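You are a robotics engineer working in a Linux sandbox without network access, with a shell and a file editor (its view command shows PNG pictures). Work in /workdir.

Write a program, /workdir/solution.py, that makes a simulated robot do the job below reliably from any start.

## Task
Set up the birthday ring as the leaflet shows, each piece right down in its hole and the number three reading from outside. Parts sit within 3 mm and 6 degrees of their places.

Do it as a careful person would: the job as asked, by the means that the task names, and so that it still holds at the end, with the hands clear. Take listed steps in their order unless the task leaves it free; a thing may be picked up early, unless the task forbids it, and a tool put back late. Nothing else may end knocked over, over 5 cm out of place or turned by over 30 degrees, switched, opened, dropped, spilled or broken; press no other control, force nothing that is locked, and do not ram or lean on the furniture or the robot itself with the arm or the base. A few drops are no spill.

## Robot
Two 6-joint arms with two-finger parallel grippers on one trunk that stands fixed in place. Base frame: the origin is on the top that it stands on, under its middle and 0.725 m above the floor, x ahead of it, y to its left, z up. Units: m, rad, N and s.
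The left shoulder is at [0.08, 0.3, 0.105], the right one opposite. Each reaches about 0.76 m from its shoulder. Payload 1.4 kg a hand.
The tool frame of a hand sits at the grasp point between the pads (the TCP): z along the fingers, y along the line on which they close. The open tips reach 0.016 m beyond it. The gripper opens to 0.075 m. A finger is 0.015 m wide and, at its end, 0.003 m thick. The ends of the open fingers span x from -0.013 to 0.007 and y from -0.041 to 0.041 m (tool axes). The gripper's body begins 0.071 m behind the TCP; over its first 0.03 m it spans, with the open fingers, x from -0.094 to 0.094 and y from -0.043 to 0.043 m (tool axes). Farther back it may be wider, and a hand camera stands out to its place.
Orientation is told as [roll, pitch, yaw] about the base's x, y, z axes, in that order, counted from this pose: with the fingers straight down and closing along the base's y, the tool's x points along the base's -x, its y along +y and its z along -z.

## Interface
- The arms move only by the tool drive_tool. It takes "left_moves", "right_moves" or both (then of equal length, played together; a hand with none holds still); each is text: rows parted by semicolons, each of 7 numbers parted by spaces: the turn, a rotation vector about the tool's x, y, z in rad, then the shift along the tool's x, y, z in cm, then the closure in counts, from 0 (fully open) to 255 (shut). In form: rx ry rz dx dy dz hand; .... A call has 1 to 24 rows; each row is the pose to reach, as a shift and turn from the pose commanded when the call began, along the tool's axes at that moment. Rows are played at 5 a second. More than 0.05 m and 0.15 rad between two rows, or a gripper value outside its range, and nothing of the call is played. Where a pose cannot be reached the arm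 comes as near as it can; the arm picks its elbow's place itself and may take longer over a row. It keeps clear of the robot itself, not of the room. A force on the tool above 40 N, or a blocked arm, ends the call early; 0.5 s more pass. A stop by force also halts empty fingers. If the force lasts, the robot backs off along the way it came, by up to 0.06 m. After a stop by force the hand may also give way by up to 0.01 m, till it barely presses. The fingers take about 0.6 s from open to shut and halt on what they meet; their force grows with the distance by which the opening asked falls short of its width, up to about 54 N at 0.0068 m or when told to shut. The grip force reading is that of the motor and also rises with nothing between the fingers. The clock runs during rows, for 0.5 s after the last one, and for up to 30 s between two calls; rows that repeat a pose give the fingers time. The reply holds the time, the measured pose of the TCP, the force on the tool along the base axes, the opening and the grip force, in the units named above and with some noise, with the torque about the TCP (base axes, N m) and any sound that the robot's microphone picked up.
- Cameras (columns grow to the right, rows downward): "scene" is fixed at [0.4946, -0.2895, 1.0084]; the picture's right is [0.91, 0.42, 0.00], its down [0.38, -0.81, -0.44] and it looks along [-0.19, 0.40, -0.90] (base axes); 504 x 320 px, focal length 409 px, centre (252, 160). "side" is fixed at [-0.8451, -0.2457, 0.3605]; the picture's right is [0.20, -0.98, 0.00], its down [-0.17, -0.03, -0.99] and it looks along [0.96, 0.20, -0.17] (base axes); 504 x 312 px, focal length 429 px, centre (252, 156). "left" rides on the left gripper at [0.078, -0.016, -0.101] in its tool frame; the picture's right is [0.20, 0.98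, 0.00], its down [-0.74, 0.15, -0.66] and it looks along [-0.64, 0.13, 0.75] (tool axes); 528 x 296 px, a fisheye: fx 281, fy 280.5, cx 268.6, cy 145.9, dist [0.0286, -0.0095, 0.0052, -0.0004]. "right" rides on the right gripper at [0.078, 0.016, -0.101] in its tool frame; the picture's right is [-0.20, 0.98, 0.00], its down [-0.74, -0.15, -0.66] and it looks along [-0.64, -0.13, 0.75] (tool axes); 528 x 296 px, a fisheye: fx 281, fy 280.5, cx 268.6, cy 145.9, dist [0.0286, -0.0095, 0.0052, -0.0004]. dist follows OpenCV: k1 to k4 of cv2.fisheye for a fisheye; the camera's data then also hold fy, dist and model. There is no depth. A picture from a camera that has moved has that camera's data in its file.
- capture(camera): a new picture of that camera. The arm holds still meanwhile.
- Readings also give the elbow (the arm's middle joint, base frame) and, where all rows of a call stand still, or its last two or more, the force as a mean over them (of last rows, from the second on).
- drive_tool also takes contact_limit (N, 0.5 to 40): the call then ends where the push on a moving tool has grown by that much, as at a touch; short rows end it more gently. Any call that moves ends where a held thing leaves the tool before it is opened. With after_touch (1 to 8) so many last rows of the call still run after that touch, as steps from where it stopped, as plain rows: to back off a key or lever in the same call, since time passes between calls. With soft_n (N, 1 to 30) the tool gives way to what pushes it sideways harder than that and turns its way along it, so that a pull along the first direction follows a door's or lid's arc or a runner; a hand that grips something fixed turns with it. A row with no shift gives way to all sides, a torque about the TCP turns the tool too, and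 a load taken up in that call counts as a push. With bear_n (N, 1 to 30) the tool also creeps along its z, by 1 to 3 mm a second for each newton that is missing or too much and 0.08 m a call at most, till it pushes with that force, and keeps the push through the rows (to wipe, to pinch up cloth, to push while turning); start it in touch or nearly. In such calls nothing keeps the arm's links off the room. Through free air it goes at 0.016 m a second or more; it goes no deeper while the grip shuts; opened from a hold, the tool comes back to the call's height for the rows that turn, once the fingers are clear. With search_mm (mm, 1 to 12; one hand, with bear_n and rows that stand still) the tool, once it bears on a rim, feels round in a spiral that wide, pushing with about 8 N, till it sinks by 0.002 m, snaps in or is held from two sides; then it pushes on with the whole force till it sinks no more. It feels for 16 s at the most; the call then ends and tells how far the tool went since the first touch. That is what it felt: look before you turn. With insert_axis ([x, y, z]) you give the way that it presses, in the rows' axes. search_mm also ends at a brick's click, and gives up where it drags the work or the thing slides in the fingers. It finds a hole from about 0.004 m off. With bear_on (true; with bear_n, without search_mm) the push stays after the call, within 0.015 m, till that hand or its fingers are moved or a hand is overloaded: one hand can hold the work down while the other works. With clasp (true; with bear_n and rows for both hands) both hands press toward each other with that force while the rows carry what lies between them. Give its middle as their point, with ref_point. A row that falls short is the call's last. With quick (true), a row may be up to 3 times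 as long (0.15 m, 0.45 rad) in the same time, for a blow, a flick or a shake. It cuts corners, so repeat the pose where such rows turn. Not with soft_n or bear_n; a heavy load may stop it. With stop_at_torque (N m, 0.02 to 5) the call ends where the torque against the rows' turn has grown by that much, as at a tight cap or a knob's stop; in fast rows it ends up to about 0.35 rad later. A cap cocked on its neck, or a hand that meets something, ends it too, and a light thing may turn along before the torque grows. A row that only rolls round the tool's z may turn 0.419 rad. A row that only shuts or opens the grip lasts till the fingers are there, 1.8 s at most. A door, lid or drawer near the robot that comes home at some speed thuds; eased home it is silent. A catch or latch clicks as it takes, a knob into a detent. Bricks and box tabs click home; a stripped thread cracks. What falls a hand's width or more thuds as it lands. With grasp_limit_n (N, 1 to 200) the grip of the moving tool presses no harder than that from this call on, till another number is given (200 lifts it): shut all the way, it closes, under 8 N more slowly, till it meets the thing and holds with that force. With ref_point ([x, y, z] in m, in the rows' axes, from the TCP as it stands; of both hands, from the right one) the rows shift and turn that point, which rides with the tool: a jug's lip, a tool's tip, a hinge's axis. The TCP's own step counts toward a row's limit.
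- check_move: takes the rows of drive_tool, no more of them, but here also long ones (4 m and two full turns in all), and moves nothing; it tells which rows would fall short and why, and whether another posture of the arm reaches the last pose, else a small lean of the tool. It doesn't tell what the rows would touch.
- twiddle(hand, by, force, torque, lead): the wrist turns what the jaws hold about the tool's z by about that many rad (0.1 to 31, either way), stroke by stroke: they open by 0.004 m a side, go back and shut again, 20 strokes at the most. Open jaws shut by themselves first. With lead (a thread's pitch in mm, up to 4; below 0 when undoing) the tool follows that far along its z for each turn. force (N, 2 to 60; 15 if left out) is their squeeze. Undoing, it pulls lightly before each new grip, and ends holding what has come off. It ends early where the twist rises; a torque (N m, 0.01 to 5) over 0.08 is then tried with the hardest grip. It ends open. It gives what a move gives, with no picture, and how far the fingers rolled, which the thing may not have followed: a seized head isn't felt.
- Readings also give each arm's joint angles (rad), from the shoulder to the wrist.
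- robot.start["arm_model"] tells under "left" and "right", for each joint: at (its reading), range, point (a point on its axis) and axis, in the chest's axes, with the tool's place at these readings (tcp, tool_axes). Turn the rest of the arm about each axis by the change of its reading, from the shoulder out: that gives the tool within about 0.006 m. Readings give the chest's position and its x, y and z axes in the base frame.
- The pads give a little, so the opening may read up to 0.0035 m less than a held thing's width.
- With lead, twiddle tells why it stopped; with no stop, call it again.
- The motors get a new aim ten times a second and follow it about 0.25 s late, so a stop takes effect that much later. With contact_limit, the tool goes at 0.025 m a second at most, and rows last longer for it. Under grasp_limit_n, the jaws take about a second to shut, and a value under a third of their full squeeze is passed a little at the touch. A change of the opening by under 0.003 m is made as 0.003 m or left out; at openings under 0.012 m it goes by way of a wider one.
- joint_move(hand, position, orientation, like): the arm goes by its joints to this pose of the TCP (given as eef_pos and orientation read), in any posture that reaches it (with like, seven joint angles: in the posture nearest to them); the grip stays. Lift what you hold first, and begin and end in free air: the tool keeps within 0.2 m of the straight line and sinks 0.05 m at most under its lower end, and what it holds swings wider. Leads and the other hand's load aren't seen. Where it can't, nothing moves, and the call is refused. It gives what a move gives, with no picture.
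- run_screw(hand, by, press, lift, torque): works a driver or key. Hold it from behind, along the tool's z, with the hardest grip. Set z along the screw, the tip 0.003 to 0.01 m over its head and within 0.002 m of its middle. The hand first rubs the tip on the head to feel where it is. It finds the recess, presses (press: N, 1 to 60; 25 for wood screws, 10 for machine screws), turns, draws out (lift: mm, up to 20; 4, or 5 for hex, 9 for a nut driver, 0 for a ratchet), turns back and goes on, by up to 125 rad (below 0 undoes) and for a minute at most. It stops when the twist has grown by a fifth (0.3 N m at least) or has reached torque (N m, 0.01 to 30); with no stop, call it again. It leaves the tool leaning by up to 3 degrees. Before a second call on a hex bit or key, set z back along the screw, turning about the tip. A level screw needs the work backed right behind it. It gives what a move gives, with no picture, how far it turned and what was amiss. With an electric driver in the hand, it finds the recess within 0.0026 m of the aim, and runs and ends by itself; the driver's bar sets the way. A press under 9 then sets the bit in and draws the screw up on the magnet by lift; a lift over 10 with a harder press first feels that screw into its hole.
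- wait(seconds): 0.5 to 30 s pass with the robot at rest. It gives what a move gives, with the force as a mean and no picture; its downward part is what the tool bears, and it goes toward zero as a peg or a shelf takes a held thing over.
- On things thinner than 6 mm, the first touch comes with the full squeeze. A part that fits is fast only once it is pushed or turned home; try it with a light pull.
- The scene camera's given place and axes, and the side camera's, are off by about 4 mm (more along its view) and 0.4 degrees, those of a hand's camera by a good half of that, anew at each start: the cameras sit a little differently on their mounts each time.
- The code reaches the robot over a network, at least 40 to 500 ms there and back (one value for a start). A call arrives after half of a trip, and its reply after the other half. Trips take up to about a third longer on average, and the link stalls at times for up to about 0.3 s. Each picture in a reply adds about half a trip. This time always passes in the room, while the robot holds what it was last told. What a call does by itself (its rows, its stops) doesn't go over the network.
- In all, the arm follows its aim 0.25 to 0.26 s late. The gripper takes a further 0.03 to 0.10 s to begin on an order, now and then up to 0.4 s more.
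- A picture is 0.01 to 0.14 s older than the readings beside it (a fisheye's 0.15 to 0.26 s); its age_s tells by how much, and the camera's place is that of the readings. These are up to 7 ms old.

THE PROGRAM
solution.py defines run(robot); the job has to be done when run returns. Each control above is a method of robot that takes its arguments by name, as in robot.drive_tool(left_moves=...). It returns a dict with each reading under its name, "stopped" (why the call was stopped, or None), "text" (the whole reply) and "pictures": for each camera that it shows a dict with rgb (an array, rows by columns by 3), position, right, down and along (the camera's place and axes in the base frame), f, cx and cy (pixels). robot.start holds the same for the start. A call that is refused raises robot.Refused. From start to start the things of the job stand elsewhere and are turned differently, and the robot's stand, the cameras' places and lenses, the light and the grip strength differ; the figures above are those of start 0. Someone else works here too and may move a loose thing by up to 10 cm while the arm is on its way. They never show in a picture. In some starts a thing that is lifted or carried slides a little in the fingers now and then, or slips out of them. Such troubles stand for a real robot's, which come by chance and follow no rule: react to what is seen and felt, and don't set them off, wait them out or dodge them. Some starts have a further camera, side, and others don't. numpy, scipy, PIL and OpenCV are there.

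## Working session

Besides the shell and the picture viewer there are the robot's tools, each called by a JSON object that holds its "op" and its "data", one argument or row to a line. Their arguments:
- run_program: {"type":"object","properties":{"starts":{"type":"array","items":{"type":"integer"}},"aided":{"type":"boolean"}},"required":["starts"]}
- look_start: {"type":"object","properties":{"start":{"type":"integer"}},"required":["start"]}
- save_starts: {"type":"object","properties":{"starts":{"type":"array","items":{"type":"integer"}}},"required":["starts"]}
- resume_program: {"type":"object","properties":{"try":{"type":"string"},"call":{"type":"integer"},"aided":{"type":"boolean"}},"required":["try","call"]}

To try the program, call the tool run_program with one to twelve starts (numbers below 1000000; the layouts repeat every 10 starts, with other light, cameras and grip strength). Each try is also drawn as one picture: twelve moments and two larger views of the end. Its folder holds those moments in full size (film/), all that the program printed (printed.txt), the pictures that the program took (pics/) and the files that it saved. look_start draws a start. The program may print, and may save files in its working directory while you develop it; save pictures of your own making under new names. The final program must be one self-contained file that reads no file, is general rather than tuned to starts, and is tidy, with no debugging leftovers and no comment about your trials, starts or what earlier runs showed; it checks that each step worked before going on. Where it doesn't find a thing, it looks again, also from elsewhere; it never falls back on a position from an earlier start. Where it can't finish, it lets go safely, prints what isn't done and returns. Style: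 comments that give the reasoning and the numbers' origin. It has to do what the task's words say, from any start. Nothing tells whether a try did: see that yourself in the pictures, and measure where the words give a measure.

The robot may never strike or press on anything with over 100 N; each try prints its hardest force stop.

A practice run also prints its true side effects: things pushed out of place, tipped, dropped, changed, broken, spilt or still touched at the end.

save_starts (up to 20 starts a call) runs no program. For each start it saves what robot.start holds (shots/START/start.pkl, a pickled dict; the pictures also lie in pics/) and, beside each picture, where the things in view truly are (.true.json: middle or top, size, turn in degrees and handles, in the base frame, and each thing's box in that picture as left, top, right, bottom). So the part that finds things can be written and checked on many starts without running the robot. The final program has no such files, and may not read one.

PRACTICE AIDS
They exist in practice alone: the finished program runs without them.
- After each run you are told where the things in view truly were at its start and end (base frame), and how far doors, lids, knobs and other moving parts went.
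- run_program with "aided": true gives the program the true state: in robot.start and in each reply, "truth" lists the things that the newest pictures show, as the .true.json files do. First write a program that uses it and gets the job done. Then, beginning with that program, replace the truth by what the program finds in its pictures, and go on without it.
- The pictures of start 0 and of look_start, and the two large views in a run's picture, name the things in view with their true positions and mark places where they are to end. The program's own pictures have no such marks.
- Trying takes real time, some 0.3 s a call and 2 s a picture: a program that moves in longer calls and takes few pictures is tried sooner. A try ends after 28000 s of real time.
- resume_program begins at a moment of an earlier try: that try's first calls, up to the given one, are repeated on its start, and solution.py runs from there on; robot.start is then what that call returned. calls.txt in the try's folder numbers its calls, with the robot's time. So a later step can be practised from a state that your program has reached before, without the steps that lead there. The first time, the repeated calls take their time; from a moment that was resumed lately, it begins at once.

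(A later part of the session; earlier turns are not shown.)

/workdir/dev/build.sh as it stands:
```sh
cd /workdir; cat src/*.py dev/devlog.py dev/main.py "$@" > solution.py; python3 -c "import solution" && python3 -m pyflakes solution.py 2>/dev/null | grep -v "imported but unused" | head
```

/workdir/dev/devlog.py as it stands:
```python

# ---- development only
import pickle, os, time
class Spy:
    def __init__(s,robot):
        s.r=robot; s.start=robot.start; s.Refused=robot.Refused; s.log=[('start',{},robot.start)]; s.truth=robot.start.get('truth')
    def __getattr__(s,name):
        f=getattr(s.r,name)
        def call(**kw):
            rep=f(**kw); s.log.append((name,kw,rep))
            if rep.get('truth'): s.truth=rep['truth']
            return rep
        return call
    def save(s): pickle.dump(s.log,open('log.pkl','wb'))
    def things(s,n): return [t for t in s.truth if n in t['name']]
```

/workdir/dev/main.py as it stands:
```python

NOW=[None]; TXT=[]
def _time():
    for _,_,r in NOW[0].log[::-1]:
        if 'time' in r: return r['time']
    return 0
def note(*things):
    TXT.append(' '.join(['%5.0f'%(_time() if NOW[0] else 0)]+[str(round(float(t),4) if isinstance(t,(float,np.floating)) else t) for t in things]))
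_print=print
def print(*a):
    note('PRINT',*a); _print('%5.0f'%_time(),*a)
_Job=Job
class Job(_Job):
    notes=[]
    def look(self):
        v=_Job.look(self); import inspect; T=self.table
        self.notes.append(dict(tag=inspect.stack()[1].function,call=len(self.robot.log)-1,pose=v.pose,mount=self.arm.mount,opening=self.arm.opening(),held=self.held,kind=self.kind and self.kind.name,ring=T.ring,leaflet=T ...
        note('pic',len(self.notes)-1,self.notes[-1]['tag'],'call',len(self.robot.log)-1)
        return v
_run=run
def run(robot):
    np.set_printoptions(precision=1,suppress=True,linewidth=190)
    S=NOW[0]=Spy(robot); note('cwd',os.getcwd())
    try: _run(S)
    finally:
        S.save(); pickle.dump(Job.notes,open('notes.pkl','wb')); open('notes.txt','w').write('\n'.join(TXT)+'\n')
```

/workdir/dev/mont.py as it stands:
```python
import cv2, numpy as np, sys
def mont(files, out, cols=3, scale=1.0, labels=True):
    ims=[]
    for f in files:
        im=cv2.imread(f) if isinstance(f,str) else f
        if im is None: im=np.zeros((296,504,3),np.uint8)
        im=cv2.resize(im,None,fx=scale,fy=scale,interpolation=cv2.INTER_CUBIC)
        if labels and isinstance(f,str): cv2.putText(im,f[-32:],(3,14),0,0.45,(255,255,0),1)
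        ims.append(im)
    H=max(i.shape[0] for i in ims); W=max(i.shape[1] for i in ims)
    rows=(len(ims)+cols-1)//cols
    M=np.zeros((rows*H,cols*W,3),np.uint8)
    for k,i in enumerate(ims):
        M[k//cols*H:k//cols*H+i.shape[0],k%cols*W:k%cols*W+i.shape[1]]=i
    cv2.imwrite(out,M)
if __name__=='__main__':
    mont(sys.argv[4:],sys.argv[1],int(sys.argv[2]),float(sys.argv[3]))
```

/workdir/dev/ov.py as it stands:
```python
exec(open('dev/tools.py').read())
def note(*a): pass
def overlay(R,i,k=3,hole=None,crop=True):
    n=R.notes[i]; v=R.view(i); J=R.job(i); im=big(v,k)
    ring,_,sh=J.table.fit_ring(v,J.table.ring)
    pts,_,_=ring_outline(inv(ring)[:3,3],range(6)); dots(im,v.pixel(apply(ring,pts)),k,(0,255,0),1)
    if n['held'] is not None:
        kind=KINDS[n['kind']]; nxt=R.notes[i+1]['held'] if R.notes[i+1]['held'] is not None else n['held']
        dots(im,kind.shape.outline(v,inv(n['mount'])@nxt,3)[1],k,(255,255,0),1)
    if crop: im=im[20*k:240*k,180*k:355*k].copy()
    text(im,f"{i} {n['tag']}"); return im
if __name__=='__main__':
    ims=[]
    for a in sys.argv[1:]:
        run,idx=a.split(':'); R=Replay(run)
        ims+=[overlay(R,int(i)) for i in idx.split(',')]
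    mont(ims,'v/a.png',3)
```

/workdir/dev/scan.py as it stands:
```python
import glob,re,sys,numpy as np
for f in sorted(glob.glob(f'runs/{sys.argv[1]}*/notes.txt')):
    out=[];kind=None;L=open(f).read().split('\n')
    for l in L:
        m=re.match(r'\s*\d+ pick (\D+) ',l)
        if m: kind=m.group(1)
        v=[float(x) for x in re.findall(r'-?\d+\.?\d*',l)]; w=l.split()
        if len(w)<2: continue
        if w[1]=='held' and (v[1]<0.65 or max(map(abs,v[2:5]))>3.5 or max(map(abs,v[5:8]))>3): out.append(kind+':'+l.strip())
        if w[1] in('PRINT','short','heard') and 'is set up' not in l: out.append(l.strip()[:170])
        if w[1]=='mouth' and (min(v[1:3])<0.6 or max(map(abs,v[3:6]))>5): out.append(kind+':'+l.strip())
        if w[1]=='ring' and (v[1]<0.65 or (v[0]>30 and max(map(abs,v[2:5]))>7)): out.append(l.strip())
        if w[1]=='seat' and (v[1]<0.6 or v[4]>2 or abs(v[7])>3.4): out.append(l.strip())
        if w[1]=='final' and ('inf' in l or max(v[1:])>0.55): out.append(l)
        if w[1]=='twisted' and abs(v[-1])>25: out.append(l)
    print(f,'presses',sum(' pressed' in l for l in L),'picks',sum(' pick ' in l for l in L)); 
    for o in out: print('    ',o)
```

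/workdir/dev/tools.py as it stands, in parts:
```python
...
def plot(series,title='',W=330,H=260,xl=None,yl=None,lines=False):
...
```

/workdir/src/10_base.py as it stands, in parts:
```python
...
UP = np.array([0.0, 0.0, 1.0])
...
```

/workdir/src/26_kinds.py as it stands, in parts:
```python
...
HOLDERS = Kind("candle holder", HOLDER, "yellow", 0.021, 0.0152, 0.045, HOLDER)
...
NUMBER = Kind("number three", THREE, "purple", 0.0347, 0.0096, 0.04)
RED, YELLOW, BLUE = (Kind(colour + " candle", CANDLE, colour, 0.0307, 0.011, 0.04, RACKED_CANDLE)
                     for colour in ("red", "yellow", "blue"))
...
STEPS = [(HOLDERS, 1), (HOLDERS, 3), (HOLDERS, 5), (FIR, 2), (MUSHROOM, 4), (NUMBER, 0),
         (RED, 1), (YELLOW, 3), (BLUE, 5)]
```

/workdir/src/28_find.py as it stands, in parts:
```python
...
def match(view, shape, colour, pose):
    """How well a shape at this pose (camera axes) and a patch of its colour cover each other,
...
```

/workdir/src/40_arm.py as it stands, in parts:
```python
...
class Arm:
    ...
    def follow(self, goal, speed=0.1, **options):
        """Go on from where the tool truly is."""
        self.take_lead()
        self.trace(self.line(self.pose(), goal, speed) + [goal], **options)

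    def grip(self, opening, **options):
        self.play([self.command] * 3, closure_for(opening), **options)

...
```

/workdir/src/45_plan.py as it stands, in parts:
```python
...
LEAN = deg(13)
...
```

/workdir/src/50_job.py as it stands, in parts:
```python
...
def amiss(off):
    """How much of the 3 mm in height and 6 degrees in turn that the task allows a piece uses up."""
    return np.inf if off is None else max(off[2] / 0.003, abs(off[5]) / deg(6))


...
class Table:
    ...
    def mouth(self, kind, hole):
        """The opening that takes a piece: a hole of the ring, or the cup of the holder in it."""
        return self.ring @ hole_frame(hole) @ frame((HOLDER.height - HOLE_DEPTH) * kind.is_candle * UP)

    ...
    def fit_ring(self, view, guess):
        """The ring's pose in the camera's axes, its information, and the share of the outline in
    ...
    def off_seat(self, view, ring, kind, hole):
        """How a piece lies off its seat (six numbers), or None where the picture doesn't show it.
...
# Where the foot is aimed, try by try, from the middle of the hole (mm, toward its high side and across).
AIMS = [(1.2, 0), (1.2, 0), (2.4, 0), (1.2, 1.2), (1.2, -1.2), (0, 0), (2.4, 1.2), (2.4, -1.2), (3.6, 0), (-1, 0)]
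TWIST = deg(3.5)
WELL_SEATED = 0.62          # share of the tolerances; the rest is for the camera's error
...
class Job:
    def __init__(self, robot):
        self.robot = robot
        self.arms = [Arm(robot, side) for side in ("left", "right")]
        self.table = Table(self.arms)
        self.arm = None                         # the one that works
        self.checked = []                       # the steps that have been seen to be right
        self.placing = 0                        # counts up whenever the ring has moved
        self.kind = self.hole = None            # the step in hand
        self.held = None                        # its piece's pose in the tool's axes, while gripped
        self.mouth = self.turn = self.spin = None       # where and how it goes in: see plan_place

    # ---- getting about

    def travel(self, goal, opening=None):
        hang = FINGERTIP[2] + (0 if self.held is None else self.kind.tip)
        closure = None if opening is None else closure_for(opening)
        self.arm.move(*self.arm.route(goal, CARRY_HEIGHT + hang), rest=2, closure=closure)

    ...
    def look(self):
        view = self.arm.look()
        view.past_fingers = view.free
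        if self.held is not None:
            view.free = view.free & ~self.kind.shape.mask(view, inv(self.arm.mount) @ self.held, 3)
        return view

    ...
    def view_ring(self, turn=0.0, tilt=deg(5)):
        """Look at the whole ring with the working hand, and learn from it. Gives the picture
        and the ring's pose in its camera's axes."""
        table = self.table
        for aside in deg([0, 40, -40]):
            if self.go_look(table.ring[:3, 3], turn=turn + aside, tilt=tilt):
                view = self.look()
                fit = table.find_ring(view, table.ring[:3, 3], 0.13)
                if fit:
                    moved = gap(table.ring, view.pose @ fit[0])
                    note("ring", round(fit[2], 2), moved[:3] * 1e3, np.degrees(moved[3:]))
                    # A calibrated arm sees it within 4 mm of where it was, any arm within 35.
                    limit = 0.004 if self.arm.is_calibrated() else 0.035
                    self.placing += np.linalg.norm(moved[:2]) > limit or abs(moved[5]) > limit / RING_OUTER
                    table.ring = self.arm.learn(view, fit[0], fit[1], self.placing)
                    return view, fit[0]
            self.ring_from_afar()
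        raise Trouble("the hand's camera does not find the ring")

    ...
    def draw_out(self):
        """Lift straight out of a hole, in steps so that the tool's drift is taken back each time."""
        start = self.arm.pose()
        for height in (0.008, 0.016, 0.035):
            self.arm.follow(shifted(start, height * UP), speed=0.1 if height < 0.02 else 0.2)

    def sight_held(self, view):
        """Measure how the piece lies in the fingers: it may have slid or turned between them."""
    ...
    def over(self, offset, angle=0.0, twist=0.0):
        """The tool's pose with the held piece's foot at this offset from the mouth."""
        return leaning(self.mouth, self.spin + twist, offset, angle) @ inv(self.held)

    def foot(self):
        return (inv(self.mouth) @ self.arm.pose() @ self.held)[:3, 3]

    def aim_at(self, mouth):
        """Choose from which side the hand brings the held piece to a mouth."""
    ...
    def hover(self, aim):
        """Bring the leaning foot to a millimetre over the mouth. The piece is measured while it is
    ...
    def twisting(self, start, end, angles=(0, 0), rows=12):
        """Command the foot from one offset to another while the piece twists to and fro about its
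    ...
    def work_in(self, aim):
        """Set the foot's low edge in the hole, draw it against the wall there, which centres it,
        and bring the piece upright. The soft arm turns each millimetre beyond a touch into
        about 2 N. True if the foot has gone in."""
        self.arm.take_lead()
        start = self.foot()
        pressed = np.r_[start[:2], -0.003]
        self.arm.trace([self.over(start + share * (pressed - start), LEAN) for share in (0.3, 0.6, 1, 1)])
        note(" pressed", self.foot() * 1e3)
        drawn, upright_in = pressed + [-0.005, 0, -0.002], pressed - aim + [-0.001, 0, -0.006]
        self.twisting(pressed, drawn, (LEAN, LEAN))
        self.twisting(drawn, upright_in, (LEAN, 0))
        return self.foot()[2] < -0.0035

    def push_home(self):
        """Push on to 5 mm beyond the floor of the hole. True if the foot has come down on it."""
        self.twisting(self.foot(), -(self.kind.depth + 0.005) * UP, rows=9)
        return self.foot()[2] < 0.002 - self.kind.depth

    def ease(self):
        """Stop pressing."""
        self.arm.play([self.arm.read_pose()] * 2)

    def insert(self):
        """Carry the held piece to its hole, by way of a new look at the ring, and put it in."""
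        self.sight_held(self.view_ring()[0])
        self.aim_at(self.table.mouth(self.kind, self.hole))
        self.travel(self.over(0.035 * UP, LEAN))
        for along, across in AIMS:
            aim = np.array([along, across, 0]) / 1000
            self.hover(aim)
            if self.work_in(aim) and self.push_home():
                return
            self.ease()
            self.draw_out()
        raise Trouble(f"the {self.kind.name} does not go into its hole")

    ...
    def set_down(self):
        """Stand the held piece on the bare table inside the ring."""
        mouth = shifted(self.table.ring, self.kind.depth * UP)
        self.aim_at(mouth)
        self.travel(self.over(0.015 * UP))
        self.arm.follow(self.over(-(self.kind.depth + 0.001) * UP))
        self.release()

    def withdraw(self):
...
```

View /workdir/v/a.png

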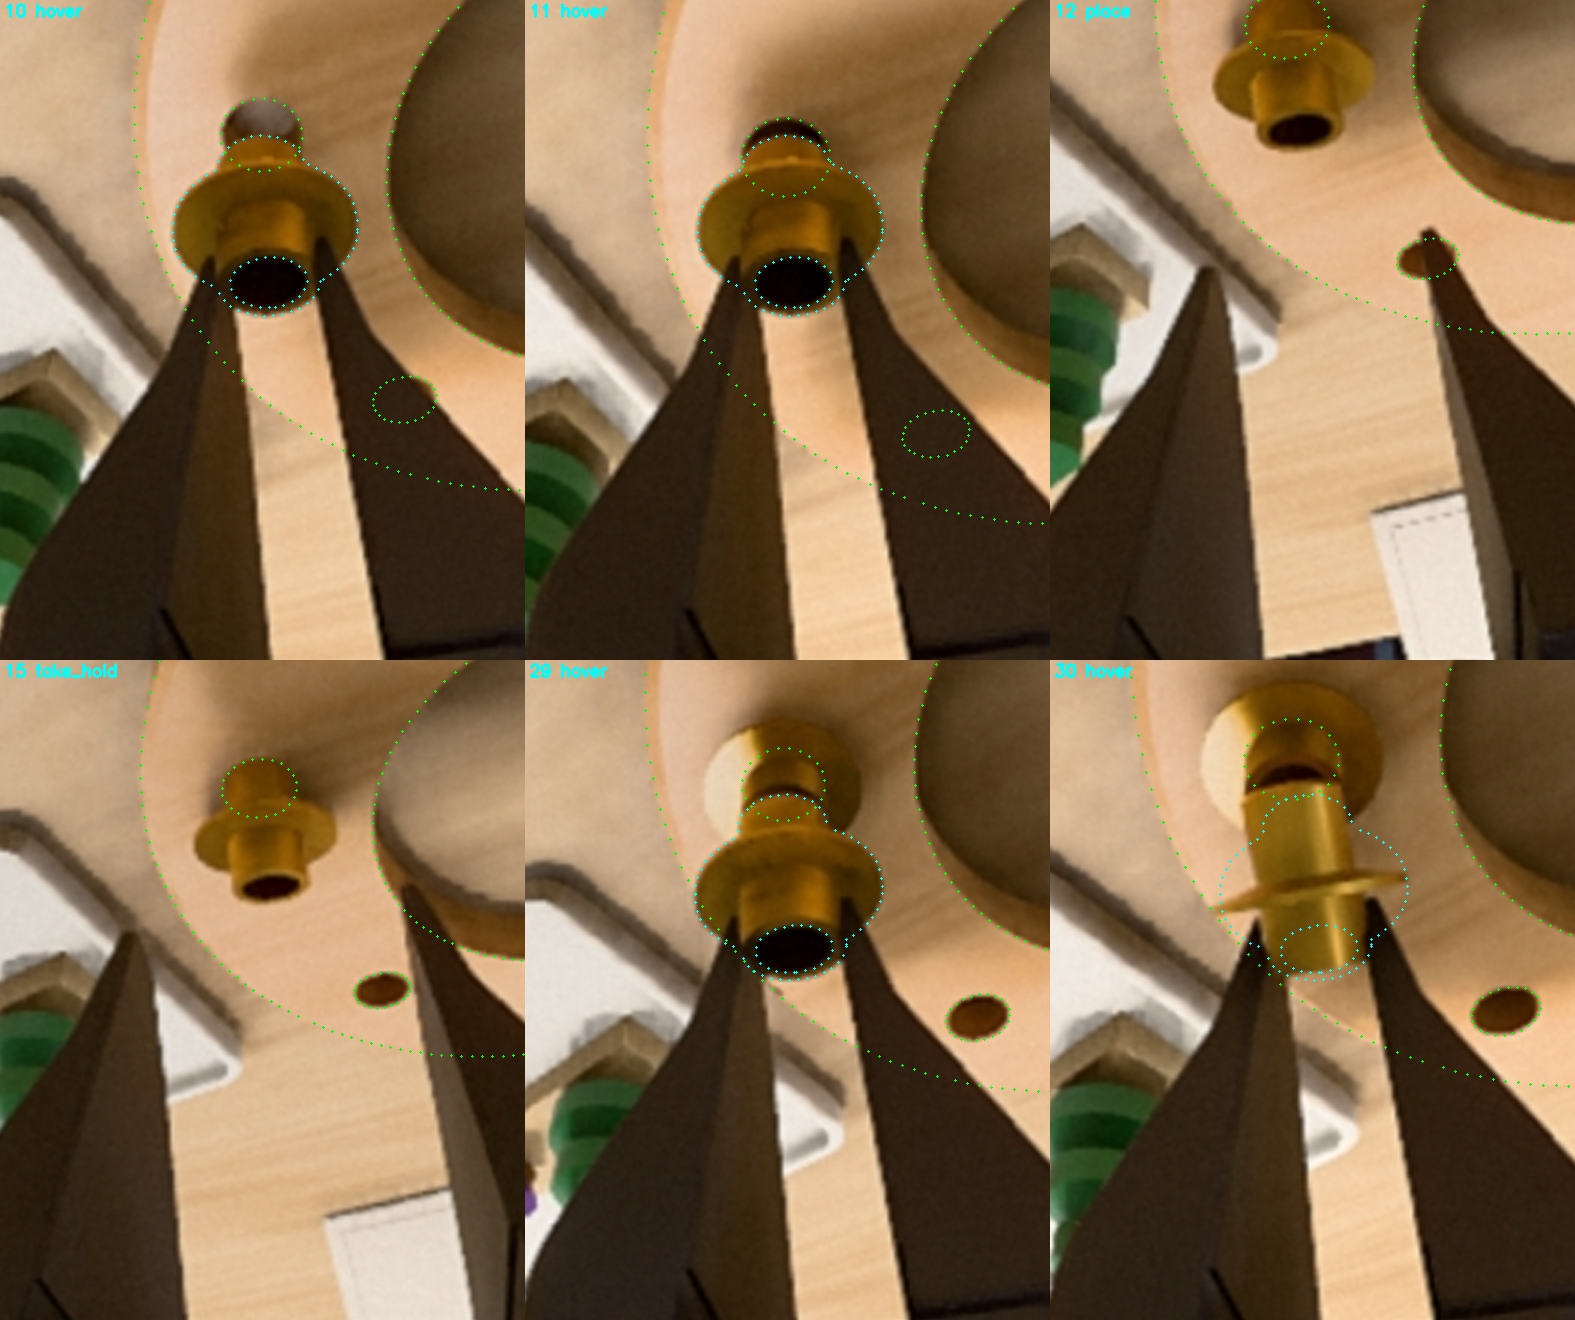

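```bash
cd /workdir && python3 dev/ov.py 018_start48:55,56,58,60,62,63; grep -v " alt " runs/018_start48/notes.txt | awk '$1>=438 && $1<540' | grep steer;  grep -v " alt " runs/018_start44/notes.txt | awk '$1>=565 && $1<630' | cut -c1-150
```

```text
  438 steer 0 [-0.1  0.3  0.7]
  465 steer 2 [ 0.3 -0.3  0.1]
  499 steer 8 [ 0.4 -0.1  0.3]
  526 steer 2 [ 0.5 -0.2  0. ]
  567 pic 86 view_ring call 386
  567 ring 0.84 [0.8 1.  0.9] [-0.1 -0.9 -0.1]
  567 held 0.85 [ 2.8 -0.4  0.2] [-0.4 -0.6 -0. ] 11.1
  567 place plan 0.0 [ 0. -0.]
  574 pic 87 hover call 390
  574 held 0.95 [ 0.4 -0.1 -0.2] [-0.3 -0.3  0. ] 11.1
  574 mouth 0.79 0.79 [2.1 1.4 1.1] foot [-1.8  0.3 18.2]
  578 pic 88 hover call 393
  578 mouth 0.83 0.85 [ 0.   0.3 -0.1] foot [1.7 0.2 4.9]
  580 steer 2 [0.1 0.1 0.1]
  581  pressed [ 3.1  1.4 -0.6]
  584  twisted [ 4.4  0.2 -1.2] [-3.7 -3.   6.2]
  587  twisted [ 3.9 -0.4 -3.8] [-3.6 -1.8 19.2]
  589 PRINT Trouble: the arm was stopped: stopped in row 8 (right hand): the force on the tool passed its limit at 52 N (the readings are from after t
  597 pic 89 view_ring call 405
  597 ring 0.84 [1.5 3.3 0. ] [ 0.6  0.1 -0.3]
  597 held 0.99 [-0.7 -0.2  1.1] [-0.4  0.3  0. ] 11.2
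  597 place plan 0.0 [0. 0.]
  604 pic 90 hover call 409
  604 held 0.98 [-0.2  0.   0.7] [ 0.1 -0.2  0.1] 11.2
  604 mouth 0.8 0.83 [1.9 0.  1. ] foot [-3.7  1.  13.7]
  608 pic 91 hover call 412
  608 mouth 0.79 0.82 [-0.1 -0.1 -0. ] foot [-0.2  0.3  4.2]
  610 steer 3 [ 0.1 -0.3  0.1]
  612  pressed [ 2.1  0.9 -3.3]
  615  twisted [-0.4  0.4 -5.1] [3.  2.2 2.4]
  618  twisted [ 2.3  0.1 -9.5] [-2.8 -2.2 -2.2]
  620  twisted [ -0.4   0.7 -25. ] [ 0.4 -0.1 19. ]
  627 pic 92 place call 424
  627 seat blue candle 0.99 [ 0.1 -0.3 -0.4] [-0.3 -0.1  0. ]
```

View /workdir/v/a.png

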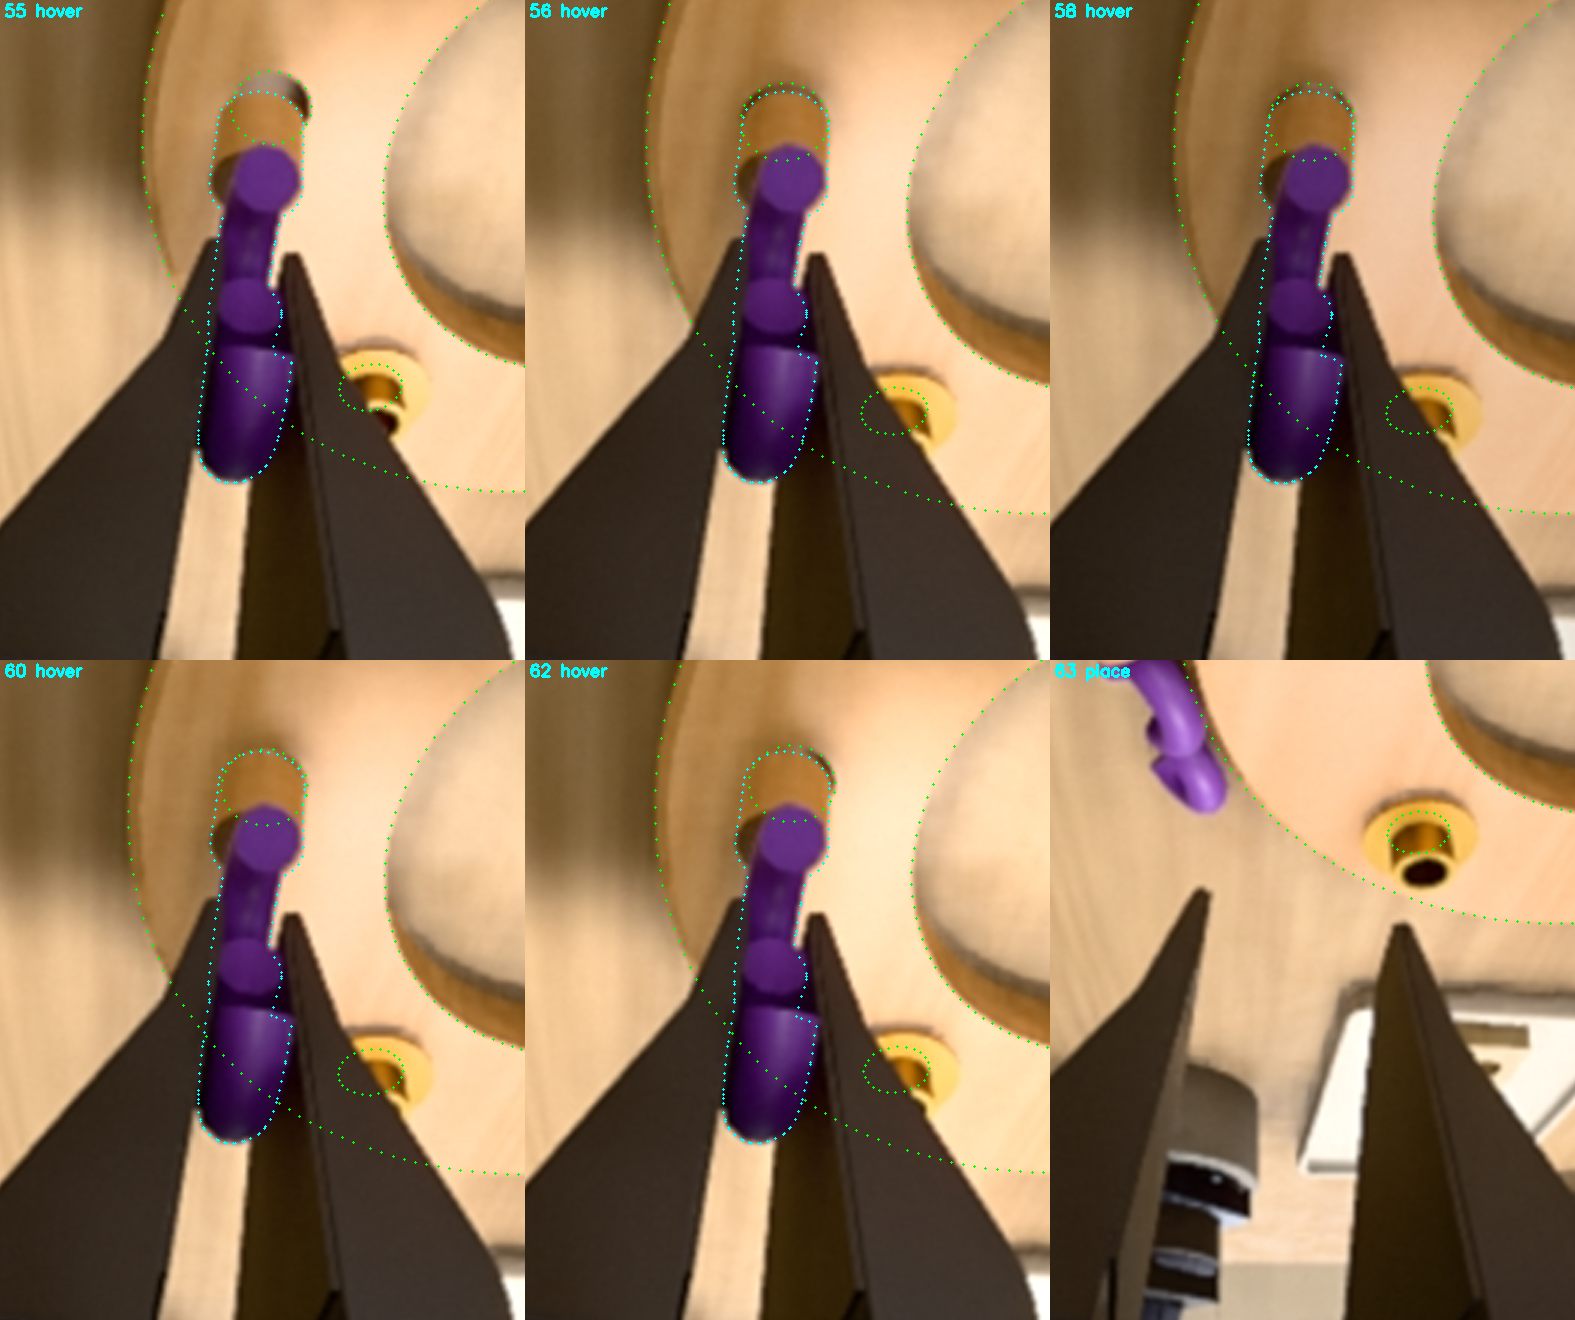

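```bash
cd /workdir && cat > dev/ins.py <<'E'
import glob,re,sys,numpy as np
np.set_printoptions(precision=1,suppress=True,linewidth=200)
def rows(pats):
    out=[]
    for f in sorted(sum((glob.glob(f'runs/{p}*/notes.txt') for p in pats),[])):
        kind=None; cur=None; n=0
        for l in open(f):
            w=l.split()
            if len(w)<2: continue
            m=re.match(r'\s*\d+ pick (\D+) ',l)
            if m: kind=m.group(1); n=0
            v=[float(x) for x in re.findall(r'-?\d+\.?\d*(?:e-?\d+)?',l)]
            if w[1]=='place' and w[2]=='plan': yaw,spin=v[2:4]
            if w[1]=='steer': st=v[2:5]
            if w[1]=='pressed':
                cur=dict(run=f.split('/')[1],t=v[0],kind=kind,yaw=yaw,spin=spin,steer=np.array(st),pressed=np.array(v[1:4]),tw=[],n=n); out.append(cur); n+=1
            if w[1]=='twisted' and cur and len(cur['tw'])<3 and v[0]-cur['t']<14: cur['tw'].append(np.array(v[1:7]))
    return [r for r in out if len(r['tw'])>=2]
if __name__=='__main__':
    R=rows(sys.argv[1:])
    for r in R: r['ok']=len(r['tw'])==3 and r['tw'][1][2]<-5 and abs(r['tw'][1][0])<6.5 and r['tw'][2][2]<-12.9
    print(len(R),'presses',sum(not r['ok'] for r in R),'misses')
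    for r in R:
        if not r['ok']: print(r['run'][:3]+r['run'][9:],r['n'],r['kind'][:8].ljust(8),'%4d %4d'%(r['yaw'],r['spin']),r['steer'],r['pressed'],*[t[[0,1,2,5]] for t in r['tw']])
    G=[r for r in R if r['ok']]
    for name,a in (('pressed',[r['pressed'] for r in G]),('t1',[r['tw'][0] for r in G]),('t2',[r['tw'][1] for r in G]),('t3',[r['tw'][2] for r in G])):
        print(name,*np.percentile(np.array(a),[0,2,50,98,100],axis=0).T)
    for lab,sel in (('yaw~0 spin0',lambda r:abs(r['yaw'])<45 and abs(r['spin'])<90),('yaw~0 spin180',lambda r:abs(r['yaw'])<45 and abs(r['spin'])>90),('side spin0',lambda r:abs(r['yaw'])>45 and abs(r['spin'])<90),('side spin180',lambda r:abs(r['yaw'])>45 and abs(r['spin'])>90)):
        S=[r for r in R if sel(r) and r['n']==0]; a=np.array([r['pressed']-r['steer']-[1.2,0,0] for r in S])
        if len(S): print(lab,len(S),'miss',sum(not r['ok'] for r in S),'drift',a.mean(0),a.std(0))
E
python3 dev/ins.py 013 014 015 016 017 018
```

```text
332 presses 28 misses
0130 0 red cand    0 -179 [-0.   0.1  0.6] [ 2.7 -0.4 -0.7] [ 1.4 -0.5 -1.4  8.9] [ 1.   0.9 -3.3 25.3]
0144 0 fir tree    0  180 [ 0.9  0.5 -0.2] [2.7 1.4 0.7] [ 2.4  0.7  0.3 11.9] [ 0.6  1.3 -7.9  9.3] [  2.5   0.2 -12.4  25.8]
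0145 0 fir tree    0    0 [-0.5  0.  -1. ] [ 0.4  0.3 -1.4] [ 0.5  0.2 -2.6  3.2] [ 0.1  0.4 -6.9 -1.8] [ -0.3  -1.2 -12.8   9.6]
0145 0 blue can    0    0 [ 0.4 -0.2 -0.4] [ 3.4 -0.1 -0.1] [ 3.4 -0.3 -0.3  7.1] [ 3.8  0.8 -0.8 15.1]
0148 0 red cand    0 -179 [-0.5 -0.3  0.3] [ 1.6 -0.4 -1.4] [ 0.9 -0.5 -2.4  9.4] [ 0.1  0.2 -4.2 21.5] [ -1.9   0.3 -25.2  11.3]
01521 0 blue can    0    0 [-0.5  0.  -0.3] [ 2.1 -0.4  0.2] [ 1.4 -0.7 -0.6  8.3] [ 1.7 -0.2 -1.  19.5]
01523 0 yellow c    0    0 [-0.4 -0.2 -0.2] [2.8 0.3 0.5] [ 2.8 -0.4 -0.2  5.7] [ 2.8  0.9 -0.7 10.6]
01523 0 blue can    0    0 [ 0.2  0.1 -0.3] [ 2.4  0.4 -0.8] [ 2.7  0.8 -0.8  8. ] [ 2.7  0.2 -1.4 19.7]
01526 0 fir tree    0  179 [-0.4  0.1  0.1] [ 3.9  0.1 -0.1] [ 2.6 -0.4 -0.8  7.7] [ 2.8 -0.9 -1.3 22. ]
01526 0 red cand    0 -180 [-0.5 -0.4  0.5] [ 0.2 -1.1 -0.2] [-0.4 -1.5 -0.3 10.8] [ 0.  -1.5 -2.4 21.6]
01530 0 yellow c    0    0 [-0.8 -0.6 -0.3] [ 0.2  0.5 -1. ] [-0.9 -0.4 -3.4  0.9] [ 3.   0.1 -1.9  6.6]
01632 0 candle h    0    0 [ 0.5 -0.1  0.6] [ 3.  -0.2 -1.1] [ 1.4 -1.1 -2.1 -0.5] [ 5.8 -0.9 -4.6 -0.8] [  5.8  -1.1 -13.7   8.8]
01732 0 candle h    0    0 [-0.2 -0.  -0.8] [ 2.1 -0.2 -1.7] [ 1.2 -0.1 -1.9 -2.6] [10.1 -0.1 -0.1  5.2]
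01732 1 candle h    0    0 [-0.1 -0.1  0.8] [ 1.5 -0.4 -2.4] [ 0.9 -0.5 -1.8  1. ] [ 6.9 -1.4 -4.7 -0.4] [  6.3  -1.9 -13.7   3.3]
01733 0 candle h    0    0 [0.  0.1 0.1] [ 3.5  0.2 -0.4] [ 1.1 -1.4 -2.1 -0.6] [ 9.7 -0.6 -1.1  5.4]
01840 0 fir tree    0    0 [-0.1  0.3  0.5] [ 1.2 -0.3 -0.9] [ 0.2 -1.3 -1.4  9.6] [-0.2 -0.2 -1.  18.1]
01844 0 yellow c    0    0 [ 0.5 -0.1  0.4] [ 2.4  0.4 -0.7] [ 2.4  1.3 -0.9  5.3] [ 2.1  0.4 -1.3 17.8]
01844 0 blue can    0    0 [0.1 0.1 0.1] [ 3.1  1.4 -0.6] [ 4.4  0.2 -1.2  6.2] [ 3.9 -0.4 -3.8 19.2]
01846 0 yellow c    0    0 [ 0.3 -0.2  0.1] [2.6 0.7 0.4] [ 4.1  1.4 -0.2  7.4] [ 5.5  0.7 -1.7 11.7]
01846 1 yellow c    0    0 [-0.5  0.3 -0.9] [4.2 1.4 0.2] [4.8 0.9 0.1 6.2] [ 4.3 -0.3 -1.3 11. ]
01847 0 red cand    0    0 [-0.1 -0.2 -0.2] [ 2.9 -1.5  0.3] [ 3.3  0.3 -0.   7.1] [ 3.   0.2 -2.9 20.7]
01847 0 blue can    0    0 [-0.2  0.1 -0. ] [ 2.9  0.4 -0.4] [ 2.7  0.3 -0.9  8.2] [ 3.2  1.1 -1.4 17.8]
01848 0 fir tree    0    0 [ 0.2 -0.3 -0.3] [1.9 1.1 0.1] [ 1.9  0.  -0.2 10.3] [ 2.2  0.1 -0.6 20. ]
01848 0 number t -108 -179 [-0.1  0.3  0.7] [ 1.9  0.6 -1.2] [-0.   0.4 -1.8  8.4] [ 0.4  1.9 -3.2 21.2]
01848 1 number t -108 -179 [ 0.3 -0.3  0.1] [ 1.8  1.8 -0.9] [ 1.   0.6 -2.4 10.1] [ 1.2  2.  -3.5 21. ]
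01848 2 number t -108 -179 [ 0.4 -0.1  0.3] [ 2.6  2.1 -0.3] [ 1.7  1.7 -1.1 10.8] [ 1.5  2.5 -3.3 19.7]
01848 3 number t -108 -179 [ 0.5 -0.2  0. ] [ 2.2  2.7 -1.2] [ 1.   1.2 -2.2 14.6] [ 0.5  2.3 -4.2 22.9] [-22.    1.5 -14.4  16.7]
01854 0 candle h  -20  179 [-0.3  0.4  0.6] [ 3.5  0.7 -0.8] [ 0.1 -0.5 -2.7 12.9] [-8.9 -1.3 -6.4 15. ] [ -6.3  -0.4 -12.6  34.2]
pressed [-1.8 -0.1  1.5  2.9  3.7] [-2.  -1.4  0.1  1.5  2.8] [-4.4 -3.7 -2.1  0.1  0.9]
t1 [-2.8 -2.5  0.6  2.4  4.2] [-1.6 -1.1  0.2  1.5  1.9] [-6.3 -5.8 -4.  -1.6 -1.1] [-7.9 -6.9  1.7  5.5  6.9] [-5.6 -4.9 -0.6  5.9  7.2] [-3.2 -2.2  1.4  8.6 12.8]
t2 [-3.8 -2.1  1.   3.   4.2] [-1.7 -1.2  0.3  1.7  2.4] [-12.  -11.7  -9.1  -7.1  -6.2] [-8.7 -6.7 -3.9  5.8  6.3] [-5.8 -4.4  2.   5.4  6.3] [-3.3 -3.  -1.5  2.   8.4]
t3 [-6.4 -4.6  0.2  1.6  3.8] [-2.2 -1.2  0.2  1.8  2.7] [-26.  -25.5 -15.4 -13.5 -13. ] [-7.9 -5.6  0.4  3.5  4.9] [-3.5 -2.5  0.   4.9  7.1] [ 1.2  2.9 12.4 21.3 23.7]
yaw~0 spin0 208 miss 16 drift [ 0.3  0.2 -2.1] [0.7 0.7 1.3]
yaw~0 spin180 70 miss 6 drift [ 0.3 -0.1 -1.5] [1.2 0.7 1.2]
side spin0 16 miss 0 drift [ 0.5 -0.4 -1.9] [0.6 0.8 1.2]
side spin180 17 miss 1 drift [-0.1 -0.1 -2.1] [0.7 0.4 1. ]
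```

```bash
cd /workdir && cat > /tmp/pl.py <<'E'
exec(open('dev/tools.py').read())
from ins import rows
R=rows(['013','014','015','016','018'])
ims=[]
for lab,sel in (('candle',lambda r:r['kind'].endswith('candle')),('holder',lambda r:'holder' in r['kind']),('figure',lambda r:'candle' not in r['kind'])):
    S=[r for r in R if sel(r)]
    ok=np.array([r['tw'][1][2]<-5.5 and abs(r['tw'][1][0])<6.5 for r in S])
    P=np.array([r['pressed'] for r in S]); T=np.array([r['tw'][0] for r in S])
    print(lab,len(S),(~ok).sum(),P.mean(0))
    ims.append(plot([(P[ok,0],P[ok,1]),(P[~ok,0],P[~ok,1])],lab+' pressed x,y',xl=(-2,5),yl=(-3,3),W=400))
    ims.append(plot([(P[ok,0],P[ok,2]),(P[~ok,0],P[~ok,2])],lab+' pressed x,z',xl=(-2,5),yl=(-5,2),W=400))
    ims.append(plot([(T[ok,0],T[ok,2]),(T[~ok,0],T[~ok,2])],lab+' drawn x,z',xl=(-3,5),yl=(-7,1),W=400))
mont(ims,'v/a.png',3)
E
python3 /tmp/pl.py
```

```text
candle 101 14 [ 1.6  0.2 -1.8]
holder 108 2 [ 1.7  0.1 -2. ]
figure 109 7 [ 1.4  0.  -1.9]
```

View /workdir/v/a.png

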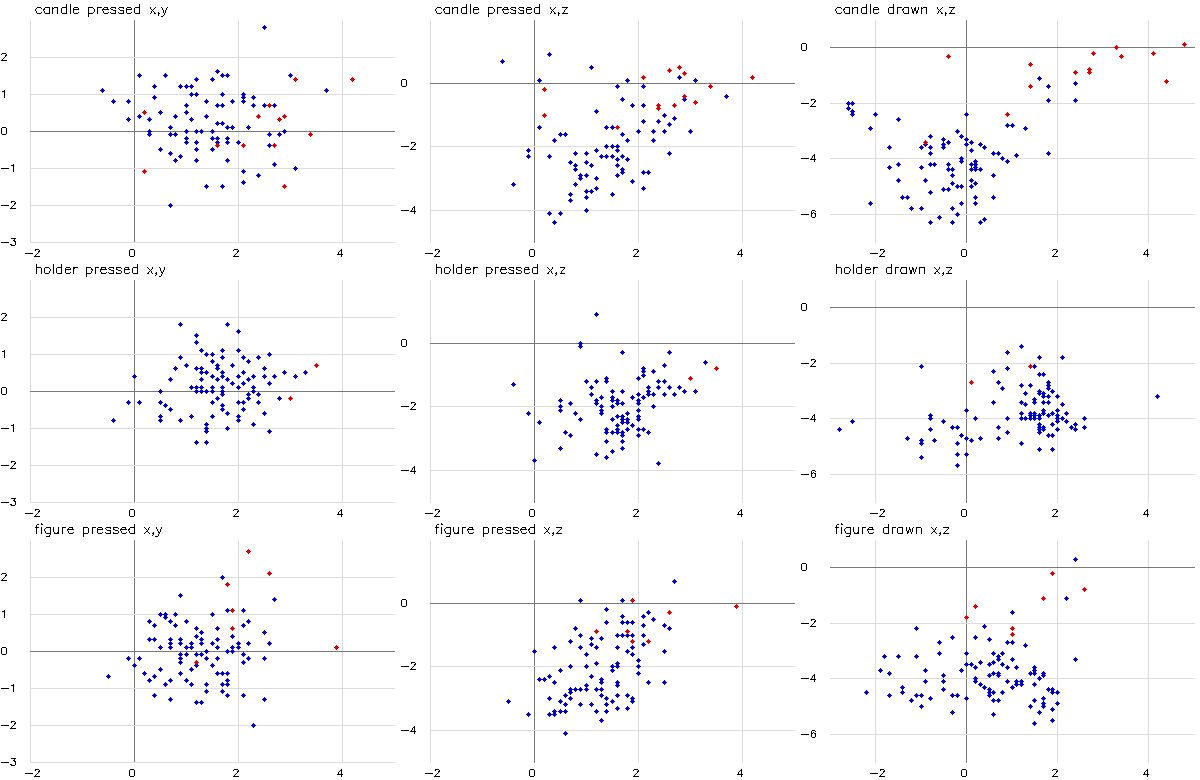

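```bash
cd /workdir && cat > dev/ed.py <<'E'
def edit(p,rep):
    p='/workdir/'+p; s=open(p).read()
    for o,n in rep:
        assert s.count(o)==1,(s.count(o),o)
        s=s.replace(o,n)
    open(p,'w').write(s)
E
python3 - <<'E'
import sys; sys.path.insert(0,'dev')
from ed import edit
edit('src/50_job.py',[
('''        drawn, upright_in = pressed + [-0.005, 0, -0.002], pressed - aim + [-0.001, 0, -0.006]
        self.twisting(pressed, drawn, (LEAN, LEAN))
        self.twisting(drawn, upright_in, (LEAN, 0))
        return self.foot()[2] < -0.0035
''','''        drawn = pressed + [-0.005, 0, -0.002]
        self.twisting(pressed, drawn, (LEAN, LEAN))
        if self.foot()[2] > -0.003:
            # Friction keeps it on the rim: pull the harder toward the middle the farther off it is.
            further = drawn - (2 * self.foot() * [1, 1, 0] + [0.001, 0, 0]).clip(-0.005, 0.005)
            self.twisting(drawn, further, (LEAN, LEAN))
            drawn = further
        self.twisting(drawn, pressed - aim + [-0.001, 0, -0.006], (LEAN, 0))
        # On the rim the arm's give alone reads up to 4.5 mm deep; in the hole the foot is at 6 and more.
        return self.foot()[2] < -0.0055 and np.linalg.norm(self.foot()[:2]) < 0.006
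'''),
('''    def insert(self):
''','''    def close_look(self):
        """How the piece in hand, or just let go, lies off its seat; None if it doesn't show there."""
        view = self.look()
        ring = self.table.fit_ring(view, self.table.ring)[0]
        view.free = view.past_fingers
        return self.table.off_seat(view, ring, self.kind, self.hole)

    def insert(self):
'''),
('''            if self.work_in(aim) and self.push_home():
                return
            self.ease()
            self.draw_out()
''','''            felt_home = self.work_in(aim) and self.push_home()
            self.ease()
            # A piece that turns or slides in the fingers feels the same as one that sinks.
            off = self.close_look() if felt_home else None
            if off is not None and off[2] < 0.004:
                return
            self.draw_out()
'''),
('''            view = self.look()
            if amiss(table.off_seat(view, table.fit_ring(view, table.ring)[0], *step)) < WELL_SEATED:
''','''            if amiss(self.close_look()) < WELL_SEATED:
'''),
('''        self.held = None
        self.ease()
        arm.grip(kind.width + 0.02)
''','''        self.held = None
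        arm.grip(kind.width + 0.02)
'''),
('''        self.push_home()
        self.table.done.append((kind, self.hole))
''','''        self.push_home()
        self.ease()
        self.table.done.append((kind, self.hole))
'''),
('''        self.arm.follow(self.over(-(self.kind.depth + 0.001) * UP))
''','''        self.arm.follow(self.over(-(self.kind.depth + 0.001) * UP))
        self.ease()
'''),
("AIMS = [(1.2, 0), (1.2, 0), (2.4, 0), (1.2, 1.2), (1.2, -1.2), (0, 0), (2.4, 1.2), (2.4, -1.2), (3.6, 0), (-1, 0)]",
 "AIMS = [(0.8, 0), (0.8, 0), (0.8, -1.2), (0.8, 1.2), (2, 0), (-0.4, 0), (2, -1.2), (2, 1.2)]"),
])
s=open('dev/scan.py').read().replace("('inf' in l or max(v[1:])>0.55)","('inf' in l or max(x for x in v[1:] if x!=64)>0.55)"); open('dev/scan.py','w').write(s)
E
cat > dev/hook2.py <<'E'

# test: repeated insertions with wide aims
_J1=Job
class Job(_J1):
    def insert(self):
        rng=np.random.default_rng(int(self.table.ring[0,3]*1e7))
        self.sight_held(self.view_ring()[0])
        self.aim_at(self.table.mouth(self.kind, self.hole))
        self.travel(self.over(0.035 * UP, LEAN))
        for n in range({'candle holder':4,'number three':6}.get(self.kind.name,10)):
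            aim=np.array([rng.uniform(0,3.2),rng.uniform(-1.5,1.5),0])/1000
            note('aim',aim*1e3)
            self.hover(aim)
            a=self.work_in(aim*0+[0.0008,0,0]); b=a and self.push_home(); self.ease()
            off=self.close_look()
            note('result',self.kind.name,a,b,None if off is None else round(off[2]*1e3,1))
            self.draw_out()
        _J1.insert(self)
    def get_ready(self):
        _J1.get_ready(self)
        h=(1,3,5)[int(self.table.ring[0,3]*1e5)%3]
        STEPS[:]=[(HOLDERS,h),(NUMBER,0),(RED,h)]
E
sh dev/build.sh dev/hook2.py
```

```text
(no output)
```

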